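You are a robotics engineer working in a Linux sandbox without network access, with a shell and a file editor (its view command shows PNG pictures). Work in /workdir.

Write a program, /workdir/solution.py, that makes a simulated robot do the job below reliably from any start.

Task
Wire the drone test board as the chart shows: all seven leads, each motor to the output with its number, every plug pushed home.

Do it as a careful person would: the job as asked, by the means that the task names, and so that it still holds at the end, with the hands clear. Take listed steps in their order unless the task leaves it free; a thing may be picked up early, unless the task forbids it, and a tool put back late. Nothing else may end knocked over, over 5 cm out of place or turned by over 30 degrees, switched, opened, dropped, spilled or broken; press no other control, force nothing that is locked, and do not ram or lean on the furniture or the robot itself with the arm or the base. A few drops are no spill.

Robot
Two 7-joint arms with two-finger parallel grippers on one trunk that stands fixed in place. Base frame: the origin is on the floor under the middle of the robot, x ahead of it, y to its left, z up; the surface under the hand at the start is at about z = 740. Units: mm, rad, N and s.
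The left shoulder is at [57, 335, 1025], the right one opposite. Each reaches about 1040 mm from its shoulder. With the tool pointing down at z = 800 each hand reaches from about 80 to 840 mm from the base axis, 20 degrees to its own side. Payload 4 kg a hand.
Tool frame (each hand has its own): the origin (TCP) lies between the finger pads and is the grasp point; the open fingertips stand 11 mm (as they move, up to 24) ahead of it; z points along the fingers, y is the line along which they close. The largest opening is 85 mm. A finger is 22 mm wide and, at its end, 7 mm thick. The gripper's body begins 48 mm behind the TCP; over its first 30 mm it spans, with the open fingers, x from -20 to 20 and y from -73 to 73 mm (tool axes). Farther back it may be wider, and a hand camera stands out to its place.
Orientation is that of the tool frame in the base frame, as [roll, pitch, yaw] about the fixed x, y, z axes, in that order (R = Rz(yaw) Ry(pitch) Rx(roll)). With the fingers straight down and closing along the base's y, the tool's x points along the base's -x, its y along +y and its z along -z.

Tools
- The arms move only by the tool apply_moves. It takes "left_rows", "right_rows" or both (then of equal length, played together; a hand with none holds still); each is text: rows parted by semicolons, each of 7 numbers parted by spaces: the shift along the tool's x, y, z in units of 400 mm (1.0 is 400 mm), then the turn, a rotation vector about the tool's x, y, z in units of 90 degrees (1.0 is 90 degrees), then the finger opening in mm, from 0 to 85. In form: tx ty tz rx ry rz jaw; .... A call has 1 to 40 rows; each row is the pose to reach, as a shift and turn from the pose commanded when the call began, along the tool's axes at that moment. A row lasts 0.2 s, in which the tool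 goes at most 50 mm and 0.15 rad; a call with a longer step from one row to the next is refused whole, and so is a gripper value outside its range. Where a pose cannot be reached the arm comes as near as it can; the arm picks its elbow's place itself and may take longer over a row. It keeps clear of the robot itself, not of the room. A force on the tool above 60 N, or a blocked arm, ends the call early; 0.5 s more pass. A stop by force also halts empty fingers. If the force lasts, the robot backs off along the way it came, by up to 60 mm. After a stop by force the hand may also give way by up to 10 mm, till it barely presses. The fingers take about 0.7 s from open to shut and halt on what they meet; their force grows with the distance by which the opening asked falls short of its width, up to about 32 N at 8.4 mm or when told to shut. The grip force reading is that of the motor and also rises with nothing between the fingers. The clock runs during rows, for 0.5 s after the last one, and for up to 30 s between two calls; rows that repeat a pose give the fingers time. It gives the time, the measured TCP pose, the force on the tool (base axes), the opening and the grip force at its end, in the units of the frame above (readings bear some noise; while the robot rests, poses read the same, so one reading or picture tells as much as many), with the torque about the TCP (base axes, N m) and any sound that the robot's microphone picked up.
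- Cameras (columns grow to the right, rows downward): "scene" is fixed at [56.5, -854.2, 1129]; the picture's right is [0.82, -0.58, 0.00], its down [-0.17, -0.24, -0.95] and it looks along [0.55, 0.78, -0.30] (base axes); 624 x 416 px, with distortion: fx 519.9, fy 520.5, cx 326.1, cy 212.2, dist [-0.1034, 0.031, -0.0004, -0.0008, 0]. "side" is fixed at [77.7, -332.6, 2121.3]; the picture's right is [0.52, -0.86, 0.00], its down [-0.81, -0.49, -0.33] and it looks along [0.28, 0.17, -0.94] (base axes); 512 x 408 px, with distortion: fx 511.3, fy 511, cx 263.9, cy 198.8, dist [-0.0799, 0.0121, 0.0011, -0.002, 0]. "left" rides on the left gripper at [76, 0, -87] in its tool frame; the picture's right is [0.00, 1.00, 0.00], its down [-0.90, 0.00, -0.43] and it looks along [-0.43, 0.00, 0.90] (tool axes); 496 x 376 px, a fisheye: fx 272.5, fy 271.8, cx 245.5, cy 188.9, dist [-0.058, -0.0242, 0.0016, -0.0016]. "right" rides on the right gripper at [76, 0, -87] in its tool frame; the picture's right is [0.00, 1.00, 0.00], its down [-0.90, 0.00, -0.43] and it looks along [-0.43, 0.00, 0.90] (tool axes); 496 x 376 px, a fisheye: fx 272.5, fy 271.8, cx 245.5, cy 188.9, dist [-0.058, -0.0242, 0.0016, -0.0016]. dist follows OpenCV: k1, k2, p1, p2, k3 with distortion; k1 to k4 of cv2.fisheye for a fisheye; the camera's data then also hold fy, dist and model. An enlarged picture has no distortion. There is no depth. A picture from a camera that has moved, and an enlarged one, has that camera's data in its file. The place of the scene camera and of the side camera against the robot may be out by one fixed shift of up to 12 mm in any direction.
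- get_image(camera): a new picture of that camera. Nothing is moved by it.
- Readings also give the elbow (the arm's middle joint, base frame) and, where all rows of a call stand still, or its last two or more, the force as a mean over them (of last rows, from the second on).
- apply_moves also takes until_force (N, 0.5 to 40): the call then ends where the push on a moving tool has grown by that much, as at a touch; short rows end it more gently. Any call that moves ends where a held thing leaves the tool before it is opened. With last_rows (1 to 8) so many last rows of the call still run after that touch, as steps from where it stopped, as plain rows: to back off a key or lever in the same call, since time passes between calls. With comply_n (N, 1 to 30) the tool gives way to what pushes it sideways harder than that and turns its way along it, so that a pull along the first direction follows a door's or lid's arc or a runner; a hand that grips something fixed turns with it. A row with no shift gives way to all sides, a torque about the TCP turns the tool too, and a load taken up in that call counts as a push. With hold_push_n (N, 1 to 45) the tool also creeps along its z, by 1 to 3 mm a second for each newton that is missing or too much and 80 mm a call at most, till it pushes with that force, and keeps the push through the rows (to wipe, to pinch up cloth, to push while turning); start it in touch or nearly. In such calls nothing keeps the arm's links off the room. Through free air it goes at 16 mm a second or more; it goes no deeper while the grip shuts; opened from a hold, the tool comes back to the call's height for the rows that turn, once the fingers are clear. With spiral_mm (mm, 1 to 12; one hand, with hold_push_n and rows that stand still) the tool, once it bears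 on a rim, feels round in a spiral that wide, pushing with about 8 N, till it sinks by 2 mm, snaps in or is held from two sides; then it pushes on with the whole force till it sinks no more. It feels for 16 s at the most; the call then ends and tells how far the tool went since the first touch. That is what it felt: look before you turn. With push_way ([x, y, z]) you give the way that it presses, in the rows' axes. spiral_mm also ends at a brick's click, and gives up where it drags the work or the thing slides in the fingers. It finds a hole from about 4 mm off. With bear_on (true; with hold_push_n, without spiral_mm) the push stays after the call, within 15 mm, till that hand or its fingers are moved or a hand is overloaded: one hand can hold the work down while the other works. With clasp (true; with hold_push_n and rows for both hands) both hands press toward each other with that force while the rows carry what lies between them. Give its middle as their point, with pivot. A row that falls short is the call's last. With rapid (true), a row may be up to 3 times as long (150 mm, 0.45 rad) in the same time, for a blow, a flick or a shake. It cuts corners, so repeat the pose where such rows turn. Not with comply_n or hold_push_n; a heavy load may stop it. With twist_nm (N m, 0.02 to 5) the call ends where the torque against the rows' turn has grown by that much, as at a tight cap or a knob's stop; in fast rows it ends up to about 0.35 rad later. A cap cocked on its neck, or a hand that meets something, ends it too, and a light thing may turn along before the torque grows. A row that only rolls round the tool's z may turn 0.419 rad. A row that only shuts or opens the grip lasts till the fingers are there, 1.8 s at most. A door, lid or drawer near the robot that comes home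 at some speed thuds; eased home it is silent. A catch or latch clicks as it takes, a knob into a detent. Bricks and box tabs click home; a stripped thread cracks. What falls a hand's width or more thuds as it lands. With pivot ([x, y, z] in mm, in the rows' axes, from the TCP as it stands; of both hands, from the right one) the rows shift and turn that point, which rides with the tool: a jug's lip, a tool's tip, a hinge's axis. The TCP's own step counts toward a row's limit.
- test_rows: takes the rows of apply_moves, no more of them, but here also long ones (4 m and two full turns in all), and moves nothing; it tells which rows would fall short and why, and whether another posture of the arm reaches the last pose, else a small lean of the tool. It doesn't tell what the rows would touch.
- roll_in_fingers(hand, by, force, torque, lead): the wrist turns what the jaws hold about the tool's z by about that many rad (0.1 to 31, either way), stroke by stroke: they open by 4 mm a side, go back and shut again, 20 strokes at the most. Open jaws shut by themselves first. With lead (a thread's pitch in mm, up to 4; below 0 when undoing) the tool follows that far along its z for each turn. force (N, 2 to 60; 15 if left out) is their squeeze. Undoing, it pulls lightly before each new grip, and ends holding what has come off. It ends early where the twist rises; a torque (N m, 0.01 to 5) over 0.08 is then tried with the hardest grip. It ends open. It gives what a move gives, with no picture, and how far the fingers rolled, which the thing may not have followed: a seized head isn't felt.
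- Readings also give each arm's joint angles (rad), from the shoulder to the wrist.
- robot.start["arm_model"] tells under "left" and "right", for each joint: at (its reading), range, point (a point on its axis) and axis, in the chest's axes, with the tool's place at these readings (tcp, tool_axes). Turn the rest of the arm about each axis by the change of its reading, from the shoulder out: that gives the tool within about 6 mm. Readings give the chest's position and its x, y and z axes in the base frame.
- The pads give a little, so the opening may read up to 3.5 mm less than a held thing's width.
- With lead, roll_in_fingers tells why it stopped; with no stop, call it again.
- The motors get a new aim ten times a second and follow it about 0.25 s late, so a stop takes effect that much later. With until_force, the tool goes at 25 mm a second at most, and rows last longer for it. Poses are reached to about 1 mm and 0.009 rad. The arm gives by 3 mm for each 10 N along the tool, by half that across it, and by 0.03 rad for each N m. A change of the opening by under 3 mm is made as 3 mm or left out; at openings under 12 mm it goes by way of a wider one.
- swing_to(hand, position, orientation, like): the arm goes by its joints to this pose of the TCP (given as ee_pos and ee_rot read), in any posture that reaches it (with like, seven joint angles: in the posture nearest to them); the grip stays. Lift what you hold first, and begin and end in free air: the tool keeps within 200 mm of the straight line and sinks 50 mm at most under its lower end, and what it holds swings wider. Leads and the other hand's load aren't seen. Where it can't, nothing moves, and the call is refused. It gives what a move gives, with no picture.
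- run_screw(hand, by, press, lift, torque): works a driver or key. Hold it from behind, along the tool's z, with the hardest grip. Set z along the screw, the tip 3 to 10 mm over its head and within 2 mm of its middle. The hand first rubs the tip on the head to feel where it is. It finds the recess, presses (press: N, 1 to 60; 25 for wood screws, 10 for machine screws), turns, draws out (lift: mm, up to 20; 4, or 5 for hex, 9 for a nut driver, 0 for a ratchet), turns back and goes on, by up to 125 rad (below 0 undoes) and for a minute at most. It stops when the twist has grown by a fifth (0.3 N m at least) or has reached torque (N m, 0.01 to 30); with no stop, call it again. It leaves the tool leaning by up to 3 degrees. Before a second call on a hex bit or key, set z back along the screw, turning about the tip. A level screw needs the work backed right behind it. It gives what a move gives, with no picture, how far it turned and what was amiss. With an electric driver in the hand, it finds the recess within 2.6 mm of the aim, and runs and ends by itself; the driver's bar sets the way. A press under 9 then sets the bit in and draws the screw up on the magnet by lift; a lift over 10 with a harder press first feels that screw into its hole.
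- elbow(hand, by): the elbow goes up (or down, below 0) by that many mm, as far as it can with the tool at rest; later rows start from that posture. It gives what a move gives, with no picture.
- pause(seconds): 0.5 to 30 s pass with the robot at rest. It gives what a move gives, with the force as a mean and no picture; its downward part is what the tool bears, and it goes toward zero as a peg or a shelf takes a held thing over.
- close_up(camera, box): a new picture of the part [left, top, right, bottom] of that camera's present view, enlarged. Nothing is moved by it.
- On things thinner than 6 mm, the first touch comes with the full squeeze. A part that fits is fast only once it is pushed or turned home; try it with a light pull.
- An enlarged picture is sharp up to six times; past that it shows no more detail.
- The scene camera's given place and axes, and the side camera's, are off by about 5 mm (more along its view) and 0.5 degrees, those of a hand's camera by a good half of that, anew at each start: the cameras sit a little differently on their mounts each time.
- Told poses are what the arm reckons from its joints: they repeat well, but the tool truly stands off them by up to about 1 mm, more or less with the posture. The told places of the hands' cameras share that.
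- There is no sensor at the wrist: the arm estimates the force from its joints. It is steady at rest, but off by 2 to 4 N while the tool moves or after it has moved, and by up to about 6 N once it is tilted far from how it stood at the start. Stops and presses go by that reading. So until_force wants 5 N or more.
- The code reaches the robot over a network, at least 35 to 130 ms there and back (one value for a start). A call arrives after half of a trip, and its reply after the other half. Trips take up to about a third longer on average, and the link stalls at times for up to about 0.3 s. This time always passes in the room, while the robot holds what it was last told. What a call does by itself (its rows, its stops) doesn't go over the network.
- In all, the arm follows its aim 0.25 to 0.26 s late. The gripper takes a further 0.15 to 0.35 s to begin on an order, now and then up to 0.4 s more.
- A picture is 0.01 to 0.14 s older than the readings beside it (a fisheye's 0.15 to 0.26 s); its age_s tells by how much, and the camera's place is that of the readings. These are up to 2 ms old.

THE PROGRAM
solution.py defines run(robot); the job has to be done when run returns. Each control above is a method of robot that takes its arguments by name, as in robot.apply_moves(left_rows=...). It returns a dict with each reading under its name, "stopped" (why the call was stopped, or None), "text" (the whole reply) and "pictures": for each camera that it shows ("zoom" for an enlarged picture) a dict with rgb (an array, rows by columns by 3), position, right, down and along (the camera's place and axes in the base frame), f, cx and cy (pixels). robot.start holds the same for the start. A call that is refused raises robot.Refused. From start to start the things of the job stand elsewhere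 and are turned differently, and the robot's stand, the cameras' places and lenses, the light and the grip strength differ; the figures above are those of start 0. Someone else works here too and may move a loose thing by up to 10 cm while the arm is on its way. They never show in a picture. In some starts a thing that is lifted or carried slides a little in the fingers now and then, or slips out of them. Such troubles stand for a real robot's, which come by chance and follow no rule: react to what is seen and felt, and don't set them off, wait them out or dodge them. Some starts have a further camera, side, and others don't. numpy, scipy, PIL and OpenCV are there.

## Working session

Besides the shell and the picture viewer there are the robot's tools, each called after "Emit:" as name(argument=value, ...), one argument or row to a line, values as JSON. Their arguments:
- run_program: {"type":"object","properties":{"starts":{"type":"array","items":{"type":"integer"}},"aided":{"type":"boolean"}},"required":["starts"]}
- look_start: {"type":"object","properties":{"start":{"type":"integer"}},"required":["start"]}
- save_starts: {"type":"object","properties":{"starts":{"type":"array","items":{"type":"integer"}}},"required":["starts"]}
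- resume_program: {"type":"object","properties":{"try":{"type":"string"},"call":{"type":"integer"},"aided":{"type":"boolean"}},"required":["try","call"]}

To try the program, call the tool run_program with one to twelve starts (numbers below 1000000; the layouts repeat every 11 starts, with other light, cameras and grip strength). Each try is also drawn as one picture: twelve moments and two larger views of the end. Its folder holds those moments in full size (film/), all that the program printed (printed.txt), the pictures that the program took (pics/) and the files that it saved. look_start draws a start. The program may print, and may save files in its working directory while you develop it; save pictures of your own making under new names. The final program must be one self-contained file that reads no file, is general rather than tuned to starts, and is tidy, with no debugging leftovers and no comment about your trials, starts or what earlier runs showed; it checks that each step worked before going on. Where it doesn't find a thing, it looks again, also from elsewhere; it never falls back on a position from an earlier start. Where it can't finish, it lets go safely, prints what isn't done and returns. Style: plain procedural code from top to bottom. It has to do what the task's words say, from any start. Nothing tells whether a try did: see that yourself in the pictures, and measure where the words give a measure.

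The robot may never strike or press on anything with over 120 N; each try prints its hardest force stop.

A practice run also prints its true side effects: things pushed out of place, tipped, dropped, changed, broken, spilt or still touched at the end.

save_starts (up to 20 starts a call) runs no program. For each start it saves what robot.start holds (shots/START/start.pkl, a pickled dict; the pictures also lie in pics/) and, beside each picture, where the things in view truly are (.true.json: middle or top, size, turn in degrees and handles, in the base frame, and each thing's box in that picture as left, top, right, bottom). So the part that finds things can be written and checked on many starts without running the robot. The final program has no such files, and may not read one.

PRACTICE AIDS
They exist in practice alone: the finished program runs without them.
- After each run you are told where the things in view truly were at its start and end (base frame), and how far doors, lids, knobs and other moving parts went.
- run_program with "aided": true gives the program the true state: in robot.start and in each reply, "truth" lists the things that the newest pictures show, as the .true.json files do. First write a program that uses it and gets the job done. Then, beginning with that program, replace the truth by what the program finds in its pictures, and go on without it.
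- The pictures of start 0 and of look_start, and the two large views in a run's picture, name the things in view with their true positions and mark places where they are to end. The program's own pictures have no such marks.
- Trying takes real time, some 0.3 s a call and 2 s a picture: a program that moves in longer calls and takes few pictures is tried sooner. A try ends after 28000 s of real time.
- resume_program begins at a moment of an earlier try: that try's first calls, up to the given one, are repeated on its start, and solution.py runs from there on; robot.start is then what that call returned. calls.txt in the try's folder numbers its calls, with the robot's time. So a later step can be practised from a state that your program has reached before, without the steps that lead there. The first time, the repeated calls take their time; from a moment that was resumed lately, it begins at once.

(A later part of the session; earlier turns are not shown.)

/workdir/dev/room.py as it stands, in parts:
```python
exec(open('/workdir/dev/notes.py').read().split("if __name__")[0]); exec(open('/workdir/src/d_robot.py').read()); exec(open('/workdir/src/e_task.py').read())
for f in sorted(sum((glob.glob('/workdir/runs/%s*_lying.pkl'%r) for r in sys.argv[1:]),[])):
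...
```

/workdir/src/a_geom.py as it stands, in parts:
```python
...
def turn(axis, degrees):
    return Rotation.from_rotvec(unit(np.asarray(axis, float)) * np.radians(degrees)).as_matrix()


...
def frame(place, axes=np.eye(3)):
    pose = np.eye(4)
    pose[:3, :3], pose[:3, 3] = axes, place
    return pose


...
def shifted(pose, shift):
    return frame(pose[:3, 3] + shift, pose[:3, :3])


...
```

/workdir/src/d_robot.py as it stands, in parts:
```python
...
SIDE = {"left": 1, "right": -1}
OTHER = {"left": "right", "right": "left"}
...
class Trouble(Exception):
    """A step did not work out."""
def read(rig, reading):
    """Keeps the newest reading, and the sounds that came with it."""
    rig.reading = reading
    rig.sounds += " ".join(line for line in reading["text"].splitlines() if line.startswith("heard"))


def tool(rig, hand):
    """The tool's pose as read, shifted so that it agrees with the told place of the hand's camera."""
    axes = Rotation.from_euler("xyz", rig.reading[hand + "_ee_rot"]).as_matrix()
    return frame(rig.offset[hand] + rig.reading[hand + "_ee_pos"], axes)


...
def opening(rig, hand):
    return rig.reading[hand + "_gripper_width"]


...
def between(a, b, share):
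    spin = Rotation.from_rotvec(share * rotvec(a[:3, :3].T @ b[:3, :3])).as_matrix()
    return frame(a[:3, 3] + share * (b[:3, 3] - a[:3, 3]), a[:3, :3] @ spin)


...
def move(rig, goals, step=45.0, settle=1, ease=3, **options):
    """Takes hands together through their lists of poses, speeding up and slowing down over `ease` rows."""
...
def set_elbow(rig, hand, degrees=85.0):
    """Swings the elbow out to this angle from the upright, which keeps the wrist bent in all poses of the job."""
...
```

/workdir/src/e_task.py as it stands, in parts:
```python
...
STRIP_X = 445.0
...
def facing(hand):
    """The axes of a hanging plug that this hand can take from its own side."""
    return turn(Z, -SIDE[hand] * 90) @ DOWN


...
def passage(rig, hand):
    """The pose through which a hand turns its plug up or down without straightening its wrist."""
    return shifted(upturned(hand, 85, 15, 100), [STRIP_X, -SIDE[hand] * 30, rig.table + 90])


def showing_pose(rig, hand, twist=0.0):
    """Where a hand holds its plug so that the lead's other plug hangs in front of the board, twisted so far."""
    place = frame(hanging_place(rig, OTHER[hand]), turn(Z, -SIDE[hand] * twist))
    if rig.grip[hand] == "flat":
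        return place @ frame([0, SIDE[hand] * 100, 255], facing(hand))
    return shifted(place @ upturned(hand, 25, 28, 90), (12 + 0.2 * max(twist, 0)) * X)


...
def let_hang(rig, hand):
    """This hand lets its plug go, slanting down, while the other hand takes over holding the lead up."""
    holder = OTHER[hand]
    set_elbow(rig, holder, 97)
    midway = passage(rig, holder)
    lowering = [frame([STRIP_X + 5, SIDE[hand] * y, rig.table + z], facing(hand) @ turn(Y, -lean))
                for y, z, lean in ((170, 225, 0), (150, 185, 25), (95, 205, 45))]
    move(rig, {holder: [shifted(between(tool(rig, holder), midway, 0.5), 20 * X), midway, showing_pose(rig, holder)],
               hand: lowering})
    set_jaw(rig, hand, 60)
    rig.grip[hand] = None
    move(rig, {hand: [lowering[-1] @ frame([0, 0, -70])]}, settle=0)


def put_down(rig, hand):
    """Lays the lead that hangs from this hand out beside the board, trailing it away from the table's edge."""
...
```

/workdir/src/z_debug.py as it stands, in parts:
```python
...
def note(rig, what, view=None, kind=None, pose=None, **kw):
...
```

```bash
cd /workdir && python3 - <<'E'
def sub(f,a,b):
    s=open(f).read(); assert s.count(a)==1,(f,a,s.count(a)); open(f,'w').write(s.replace(a,b))
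sub('src/e_task.py','''    """This hand lets its plug go, slanting down, while the other hand takes over holding the lead up."""
    holder = OTHER[hand]
    set_elbow(rig, holder, 97)
    midway = passage(rig, holder)
    lowering = [frame([STRIP_X + 5, SIDE[hand] * y, rig.table + z], facing(hand) @ turn(Y, -lean))
                for y, z, lean in ((170, 225, 0), (150, 185, 25), (95, 205, 45))]
    move(rig, {holder: [shifted(between(tool(rig, holder), midway, 0.5), 20 * X), midway, showing_pose(rig, holder)],
               hand: lowering})
''','''    """This hand lets its plug go, slanting down, while the other hand takes over holding the lead up.
    If that one's fingers slide onto the cable, which would then be pulled taut, both turn back."""
    holder = OTHER[hand]
    set_elbow(rig, holder, 97)
    width, midway = opening(rig, holder), passage(rig, holder)
    turning = [tool(rig, holder), shifted(between(tool(rig, holder), midway, 0.5), 20 * X), midway]
    lowering = [tool(rig, hand)] + [frame([STRIP_X + 5, SIDE[hand] * y, rig.table + z], facing(hand) @ turn(Y, -lean))
                                    for y, z, lean in ((170, 225, 0), (150, 185, 25), (95, 205, 45))]
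    move(rig, {holder: turning[1:], hand: lowering[1:3]}, settle=0)
    if opening(rig, holder) < width - 1.5:
        move(rig, {holder: turning[1::-1], hand: lowering[1::-1]})
        raise Trouble("the plug has slid in the fingers")
    move(rig, {holder: [showing_pose(rig, holder)], hand: lowering[3:]})
''')
E
cat build.sh final.sh; cat dev/scramble.py | head -30; grep -n "let_hang" src/e_task.py
```

```text
#!/bin/sh
cd /workdir; cat src/[a-e]_*.py "$@" src/z_debug.py > solution.py; python3 -c "import ast;ast.parse(open('/workdir/solution.py').read())"
#!/bin/sh
cd /workdir; cat src/[a-e]_*.py | grep -v -E '^\s*note\(rig' > solution.py; python3 dev/lint.py solution.py

# ======== scramble the leads before the job (development only)
real_measure = measure_board
def measure_board(rig):
    real_measure(rig)
    rng = np.random.default_rng(int(abs(rig.robot.start["left_ee_pos"][0] * 1000 + rig.board[0, 3] * 977)))
    rig.visited, rig.missed, rig.stuck = [], [], 0
    for kind in rng.permutation(["red", "red", "black", "white", "blue"])[:4]:
        rig.lead = str(kind)
        try:
            plug = find_lead(rig); hand, grasp = plug.hand, plug.grasp
            rig.jaw[hand] = plug.width + 12
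            wrist = np.degrees(joints(rig, hand)[6]); roll = np.degrees(rotvec(tool(rig, hand)[:3, :3].T @ grasp[:3, :3])[2])
            roll = SIDE[hand] * (wrap(wrist + SIDE[hand] * roll) - wrist)
            halfway = rolled(frame([*grasp[:2, 3], tool(rig, hand)[2, 3] - 20], tool(rig, hand)[:3, :3]), roll)[0]
            move(rig, {hand: [within_reach(hand, halfway), shifted(grasp, 40 * Z), shifted(grasp, 16 * Z)]})
            move(rig, {hand: [grasp]}, step=8, until_force=8); set_jaw(rig, hand, 0)
            x, y = grasp[:2, 3]; off = SIDE[hand] * (y - rig.board[1, 3])
            goal = rng.uniform(250, 400 if hand == "left" else 370); d = np.clip(goal - off, -110, 110)
            far = x > 640
            dx = (-1 if far else 1) * (abs(d) ** 2 / 500 + rng.uniform(0, 15))
            spin = np.degrees(np.arctan2(SIDE[hand] * d, 280)) * (1 if far else -1)
            end = frame(grasp[:3, 3] + [dx, SIDE[hand] * d, 12], turn(Z, spin) @ grasp[:3, :3])
            move(rig, {hand: [shifted(grasp, 30 * Z), within_reach(hand, shifted(end, 18 * Z))]}, step=15)
            move(rig, {hand: [within_reach(hand, end)]}, step=8, until_force=6)
            rig.visited.append(end[:3, 3] - 30 * Z); rig.visited.append(end[:3, 3] - 30 * Z); rig.visited.append(end[:3, 3] - 30 * Z)
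            note(rig, "scrambled " + rig.lead, frm=grasp[:2, 3], to=end[:2, 3])
        except Trouble as trouble:
            note(rig, "scramble trouble " + str(trouble))
        for hand in HANDS:
397:def let_hang(rig, hand):
647:            let_hang(rig, min(holding, key=lambda hand: rig.grip[hand] == "good"))
683:        let_hang(rig, min(unfit, key=lambda hand: (opening(rig, hand) > 7, rig.grip[hand] != "flat")))
```

```bash
cd /workdir && cat > dev/fakeslide.py <<'E'

# ======== make let_hang turn back now and then (development only)
real_let_hang, real_opening, HUNG = let_hang, opening, [0, 0]
def opening(rig, hand):
    if HUNG[1] == 1: HUNG[1] = 0; return real_opening(rig, hand) + 5
    return real_opening(rig, hand)
def let_hang(rig, hand):
    HUNG[0] += 1; HUNG[1] = int(HUNG[0] in (2, 8))
    note(rig, "let_hang", n=HUNG[0], goal=passage(rig, OTHER[hand]))
    real_let_hang(rig, hand)
E
./build.sh dev/fakeslide.py && python3 dev/lint.py solution.py | head
```

```text
unused top: []
rig fields ['board', 'gains', 'grip', 'held', 'jaw', 'kind', 'lead', 'lens', 'missed', 'mount', 'offset', 'reading', 'redone', 'robot', 'seat', 'seated', 'socket', 'sounds', 'stuck', 'table', 'visited']
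lines 1580 over 120: [(790, 130), (1015, 146), (1189, 122), (1529, 127), (1536, 197), (1540, 171), (1543, 166), (1560, 178), (1570, 280), (1572, 158)]
```

Emit:
run_program(
  starts=[208,153],
)

```text
start 208: the program ran to its end; ended at 1036 s after 636 calls; force stops 0; side effects: none; picture: runs/044_start208/film.png
truly, at the start (base frame, mm): red power lead middle [558.0, 186.0, 743.0]; yellow power plug middle [415.0, 165.0, 745.0], turned -82.0 degrees; yellow power plug middle [701.0, 206.0, 745.0], turned -82.0 degrees; red power lead middle [571.0, -273.0, 743.0]; yellow power plug middle [428.0, -263.0, 745.0], turned -94.0 degrees; yellow power plug middle [715.0, -284.0, 745.0], turned -94.0 degrees; red power lead middle [625.0, 241.0, 743.0]; yellow power plug middle [481.0, 246.0, 745.0], turned -92.0 degrees; yellow power plug middle [769.0, 235.0, 745.0], turned -92.0 degrees; red power lead middle [630.0, -328.0, 745.0]; yellow power plug middle [493.0, -371.0, 745.0], turned -71.0 degrees; yellow power plug middle [770.0, -293.0, 745.0], turned -78.0 degrees; black barrel lead middle [582.0, 291.0, 743.0]; black barrel plug middle [438.0, 289.0, 745.0], turned -89.0 degrees; black barrel plug middle [726.0, 293.0, 745.0], turned -89.0 degrees; blue network lead middle [629.0, -333.0, 744.0]
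truly, at the end (base frame, mm): red power lead middle [582.0, -143.0, 856.0]; yellow power plug middle [615.0, -106.0, 789.0], turned 90.0 degrees; yellow power plug middle [551.0, -178.0, 789.0], turned 90.0 degrees; red power lead middle [563.0, 40.0, 846.0]; yellow power plug middle [615.0, 6.0, 789.0], turned 90.0 degrees; yellow power plug middle [551.0, 78.0, 789.0], turned 90.0 degrees; red power lead middle [669.0, -144.0, 866.0]; yellow power plug middle [659.0, -106.0, 789.0], turned 90.0 degrees; yellow power plug middle [659.0, -178.0, 789.0], turned 90.0 degrees; red power lead middle [666.0, 42.0, 867.0]; yellow power plug middle [659.0, 6.0, 789.0], turned 90.0 degrees; yellow power plug middle [659.0, 78.0, 789.0], turned 90.0 degrees; black barrel lead middle [603.0, -53.0, 866.0]; black barrel plug middle [553.0, -50.0, 789.0], turned 90.0 degrees; black barrel plug middle [637.0, -50.0, 789.0], turned 90.0 degrees; blue network lead middle [582.0, 33.0, 865.0]
OUT 3 to MOTOR 3: the plug has slid in the fingers
LAN to SCANNER: the plug has slid in the fingers
All seven leads are plugged in.

start 153: the program ran to its end; ended at 1075 s after 641 calls; force stops 0; side effects: none; picture: runs/044_start153/film.png
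truly, at the start (base frame, mm): red power lead middle [558.0, 186.0, 743.0]; yellow power plug middle [415.0, 165.0, 745.0], turned -82.0 degrees; yellow power plug middle [701.0, 206.0, 745.0], turned -82.0 degrees; red power lead middle [571.0, -273.0, 743.0]; yellow power plug middle [428.0, -263.0, 745.0], turned -94.0 degrees; yellow power plug middle [715.0, -284.0, 745.0], turned -94.0 degrees; red power lead middle [625.0, 241.0, 743.0]; yellow power plug middle [481.0, 246.0, 745.0], turned -92.0 degrees; yellow power plug middle [769.0, 235.0, 745.0], turned -92.0 degrees; red power lead middle [630.0, -328.0, 745.0]; yellow power plug middle [493.0, -371.0, 745.0], turned -71.0 degrees; yellow power plug middle [770.0, -293.0, 745.0], turned -78.0 degrees; black barrel lead middle [582.0, 291.0, 743.0]; black barrel plug middle [438.0, 289.0, 745.0], turned -89.0 degrees; black barrel plug middle [726.0, 293.0, 745.0], turned -89.0 degrees; blue network lead middle [629.0, -333.0, 744.0]
truly, at the end (base frame, mm): red power lead middle [677.0, 49.0, 862.0]; yellow power plug middle [659.0, 78.0, 789.0], turned 90.0 degrees; yellow power plug middle [659.0, 6.0, 789.0], turned 90.0 degrees; red power lead middle [564.0, 40.0, 849.0]; yellow power plug middle [615.0, 5.0, 789.0], turned 90.0 degrees; yellow power plug middle [551.0, 78.0, 789.0], turned 90.0 degrees; red power lead middle [667.0, -144.0, 866.0]; yellow power plug middle [659.0, -106.0, 789.0], turned 90.0 degrees; yellow power plug middle [659.0, -178.0, 789.0], turned 90.0 degrees; red power lead middle [586.0, -137.0, 865.0]; yellow power plug middle [551.0, -178.0, 789.0], turned 90.0 degrees; yellow power plug middle [615.0, -106.0, 789.0], turned 90.0 degrees; black barrel lead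 middle [604.0, -53.0, 866.0]; black barrel plug middle [553.0, -50.0, 789.0], turned 90.0 degrees; black barrel plug middle [637.0, -50.0, 789.0], turned 90.0 degrees; blue network lead middle [581.0, 33.0, 865.0]
OUT 3 to MOTOR 3: the plug has slid in the fingers
LAN to SCANNER: the plug has slid in the fingers
All seven leads are plugged in.
```

```bash
cd /workdir && grep -h "balance" runs/044_start*/log.txt; for r in 208 153; do grep -A3 " let_hang " runs/044_start$r/log.txt | grep -v -E "elbow|^--" | sed -E 's/ +/ /g; s/\[ /[/g; s/ q=\[[^]]*\]//g' | cut -c1-200 | awk '/let_hang/{n=0} n<2{print} {n++}'; done; python3 dev/ends.py runs/044_start*
```

```text
t=26.1 c=6 balance cast=0.04
t=26.1 c=7 balance cast=0
t=24.8 c=6 balance cast=0
t=24.8 c=7 balance cast=0.15
t=100.0 c=49 let_hang n=1 goal=[504.8 39.6 1072. -101.6 19.6 -51.1]
 c50 t=103.7 apply l [449.5 149.8 926.4] sw=64 F=[-0.2, -1.8, -0.3] w=20.6 | r [505.9 40.6 1073.2] sw=68 F=[-0.1, 0.6, -0.9] w=20.6
t=228.4 c=128 let_hang n=2 goal=[504.8 -39.6 1072. 101.6 19.6 51.1]
 c129 t=232.2 apply l [503.1 -39.8 1072.1] sw=68 F=[2.1, -2.1, 0.2] w=21.3 | r [451.6 -148.2 926. ] sw=63 F=[0.3, -0.7, -0.4] w=20.6
t=237.5 c=131 let_hang n=3 goal=[504.8 -39.6 1072. 101.6 19.6 51.1]
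 c132 t=241.1 apply l [505.4 -40.1 1071. ] sw=68 F=[0.1, -1.1, 0.8] w=21.3 | r [452. -148.9 926.7] sw=63 F=[0.0, 0.2, -0.1] w=20.6
t=374.0 c=211 let_hang n=4 goal=[504.8 39.6 1072. -101.6 19.6 -51.1]
 c212 t=377.7 apply l [450.2 150. 925.5] sw=64 F=[0.5, -1.2, -3.0] w=12.9 | r [506.1 39.6 1072.5] sw=68 F=[-1.1, 0.5, -0.8] w=13.3
t=498.8 c=286 let_hang n=5 goal=[504.8 39.6 1072. -101.6 19.6 -51.1]
 c287 t=502.5 apply l [449.8 150.7 925.6] sw=64 F=[0.0, -0.7, -1.5] w=21.3 | r [506.2 40.7 1073.7] sw=69 F=[-0.5, 1.0, -0.3] w=21.3
t=624.5 c=364 let_hang n=6 goal=[504.8 -39.6 1072. 101.6 19.6 51.1]
 c365 t=628.3 apply l [505.5 -39.6 1072.5] sw=69 F=[1.4, -1.3, 0.6] w=21.3 | r [449.7 -148.9 927.1] sw=64 F=[-0.3, -0.1, 0.8] w=20.6
t=766.9 c=445 let_hang n=7 goal=[504.8 39.6 1072. -101.6 19.6 -51.1]
 c446 t=771.0 apply l [450.9 150.6 926.7] sw=60 F=[-0.2, -0.2, -0.9] w=17.1 | r [505.8 40.7 1073.1] sw=80 F=[-0.7, 0.1, 0.3] w=10.1
t=911.1 c=523 let_hang n=8 goal=[504.8 -39.6 1072. 101.6 19.6 51.1]
 c524 t=915.2 apply l [505.7 -39.5 1071.9] sw=80 F=[0.8, -0.6, 2.4] w=11.9 | r [450.7 -148.5 926.9] sw=60 F=[1.4, -0.3, 0.1] w=15.0
t=921.0 c=526 let_hang n=9 goal=[504.8 -39.6 1072. 101.6 19.6 51.1]
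 c527 t=924.9 apply l [504.2 -40.7 1071.7] sw=78 F=[2.2, -1.9, 1.4] w=11.9 | r [450.1 -147.1 926.3] sw=61 F=[1.1, -0.2, 0.4] w=15.0
t=101.9 c=49 let_hang n=1 goal=[504.8 39.6 1072. -101.6 19.6 -51.1]
 c50 t=105.6 apply l [449.8 150.6 925.7] sw=64 F=[1.7, 0.0, -0.6] w=20.8 | r [504.5 41.5 1071.8] sw=68 F=[-0.4, 1.0, 0.0] w=21.2
t=231.0 c=128 let_hang n=2 goal=[504.8 39.6 1072. -101.6 19.6 -51.1]
 c129 t=234.7 apply l [449.2 150. 925.5] sw=65 F=[-0.6, -0.1, 0.0] w=20.8 | r [504.7 41.4 1073.7] sw=69 F=[-0.7, -1.6, 1.0] w=21.2
t=240.0 c=131 let_hang n=3 goal=[504.8 39.6 1072. -101.6 19.6 -51.1]
 c132 t=243.5 apply l [450.7 149.4 925.9] sw=64 F=[-0.9, 0.4, 0.4] w=20.8 | r [504.4 40.3 1073. ] sw=68 F=[0.8, -0.3, -0.9] w=21.2
t=383.0 c=209 let_hang n=4 goal=[504.8 39.6 1072. -101.6 19.6 -51.1]
 c210 t=386.6 apply l [450.9 149.5 925.5] sw=63 F=[0.0, 0.9, 0.6] w=12.8 | r [505.2 42.3 1072.9] sw=67 F=[0.3, 0.9, -2.4] w=13.2
t=506.6 c=284 let_hang n=5 goal=[504.8 -39.6 1072. 101.6 19.6 51.1]
 c285 t=510.3 apply l [505.2 -40.2 1072. ] sw=70 F=[0.6, -1.0, 1.0] w=21.2 | r [450.6 -148.8 926.6] sw=62 F=[-1.2, 0.7, 0.4] w=20.8
t=651.4 c=364 let_hang n=6 goal=[504.8 -39.6 1072. 101.6 19.6 51.1]
 c365 t=655.0 apply l [505.1 -40.4 1071.5] sw=70 F=[0.5, -0.7, 1.5] w=21.2 | r [449.4 -148.4 926.9] sw=60 F=[-0.6, 1.3, -0.8] w=20.8
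t=810.3 c=449 let_hang n=7 goal=[504.8 39.6 1072. -101.6 19.6 -51.1]
 c450 t=814.6 apply l [450.7 150.1 925.6] sw=61 F=[-0.8, -0.1, 0.0] w=17.2 | r [505. 41.5 1072.8] sw=80 F=[-0.9, 0.1, -0.2] w=10.0
t=950.1 c=528 let_hang n=8 goal=[504.8 -39.6 1072. 101.6 19.6 51.1]
 c529 t=954.1 apply l [504. -40.1 1071.8] sw=82 F=[-0.4, -2.1, 1.7] w=12.0 | r [451.6 -148.4 925.8] sw=63 F=[0.1, 1.6, 1.6] w=15.2
t=959.9 c=531 let_hang n=9 goal=[504.8 -39.6 1072. 101.6 19.6 51.1]
 c532 t=963.8 apply l [504.6 -40.9 1072.1] sw=80 F=[0.1, -1.5, 1.9] w=12.0 | r [450.1 -148.7 925.9] sw=63 F=[-2.8, -0.2, 0.5] w=15.2
```

View /workdir/v/a.png

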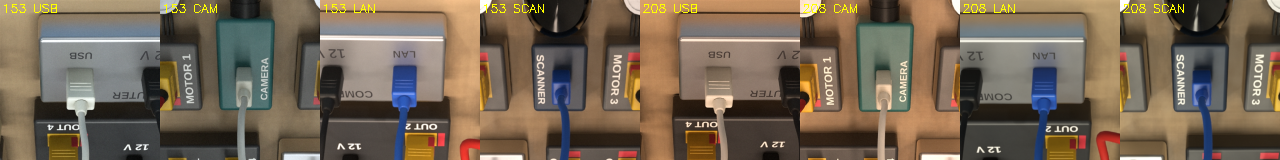

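```bash
cd /workdir && ./final.sh && grep -n -i -E "note|debug|truth|open\(|pickle|trial|start [0-9]" solution.py; diff dev/clean_041.py solution.py; cp solution.py dev/clean_045.py; cp -r src dev/src_045
```

```text
unused top: ['run']
rig fields ['board', 'gains', 'grip', 'held', 'jaw', 'kind', 'lead', 'lens', 'missed', 'mount', 'offset', 'reading', 'redone', 'robot', 'seat', 'seated', 'socket', 'sounds', 'stuck', 'table', 'visited']
lines 1491 over 120: []
89c89
< def as_view(picture, mount):
---
> def as_view(picture, mount, gains):
92c92
<     return {"rgb": picture["rgb"].astype(np.float32), "told": told, "pose": told @ mount,
---
>     return {"rgb": np.float32(np.minimum(picture["rgb"] * gains, 255)), "told": told, "pose": told @ mount,
678c678
<     return as_view(picture, rig.mount[hand])
---
>     return as_view(picture, rig.mount[hand], rig.gains[hand])
1102c1102,1103
<     """This hand lets its plug go, slanting down, while the other hand takes over holding the lead up."""
---
>     """This hand lets its plug go, slanting down, while the other hand takes over holding the lead up.
>     If that one's fingers slide onto the cable, which would then be pulled taut, both turn back."""
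1105,1109c1106,1114
<     midway = passage(rig, holder)
<     lowering = [frame([STRIP_X + 5, SIDE[hand] * y, rig.table + z], facing(hand) @ turn(Y, -lean))
<                 for y, z, lean in ((170, 225, 0), (150, 185, 25), (95, 205, 45))]
<     move(rig, {holder: [shifted(between(tool(rig, holder), midway, 0.5), 20 * X), midway, showing_pose(rig, holder)],
<                hand: lowering})
---
>     width, midway = opening(rig, holder), passage(rig, holder)
>     turning = [tool(rig, holder), shifted(between(tool(rig, holder), midway, 0.5), 20 * X), midway]
>     lowering = [tool(rig, hand)] + [frame([STRIP_X + 5, SIDE[hand] * y, rig.table + z], facing(hand) @ turn(Y, -lean))
>                                     for y, z, lean in ((170, 225, 0), (150, 185, 25), (95, 205, 45))]
>     move(rig, {holder: turning[1:], hand: lowering[1:3]}, settle=0)
>     if opening(rig, holder) < width - 1.5:
>         move(rig, {holder: turning[1::-1], hand: lowering[1::-1]})
>         raise Trouble("the plug has slid in the fingers")
>     move(rig, {holder: [showing_pose(rig, holder)], hand: lowering[3:]})
1274a1280,1290
> def balance_colours(rig):
>     """Takes a strong warm cast out of each hand's pictures, so that the table top looks light blue in them."""
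>     move(rig, {hand: [rest_pose(hand)] for hand in HANDS})
>     patch = np.mgrid[-90:151:4, -130:131:4, 0:1].reshape(3, 1, -1).T
>     for hand in HANDS:
>         view = look(rig, hand)
>         pixels = project(view, patch + lifted(rig, tool(rig, hand), 0)[:3, 3])
>         cast = max(np.percentile(tints(sample(view["rgb"], pixels))[..., 0], 20) + 0.16, 0)
>         rig.gains[hand] = rig.gains[hand] * np.exp(cast / 2 * np.array([-1, 0, 1]))
> 
> 
1445c1461,1462
<         offset=dict.fromkeys(HANDS, np.zeros(3)), mount=dict.fromkeys(HANDS, np.eye(4)), lens={}, seat={})
---
>         offset=dict.fromkeys(HANDS, np.zeros(3)), mount=dict.fromkeys(HANDS, np.eye(4)),
>         gains=dict.fromkeys(HANDS, np.ones(3)), lens={}, seat={})
1457a1475
>             balance_colours(rig)
```

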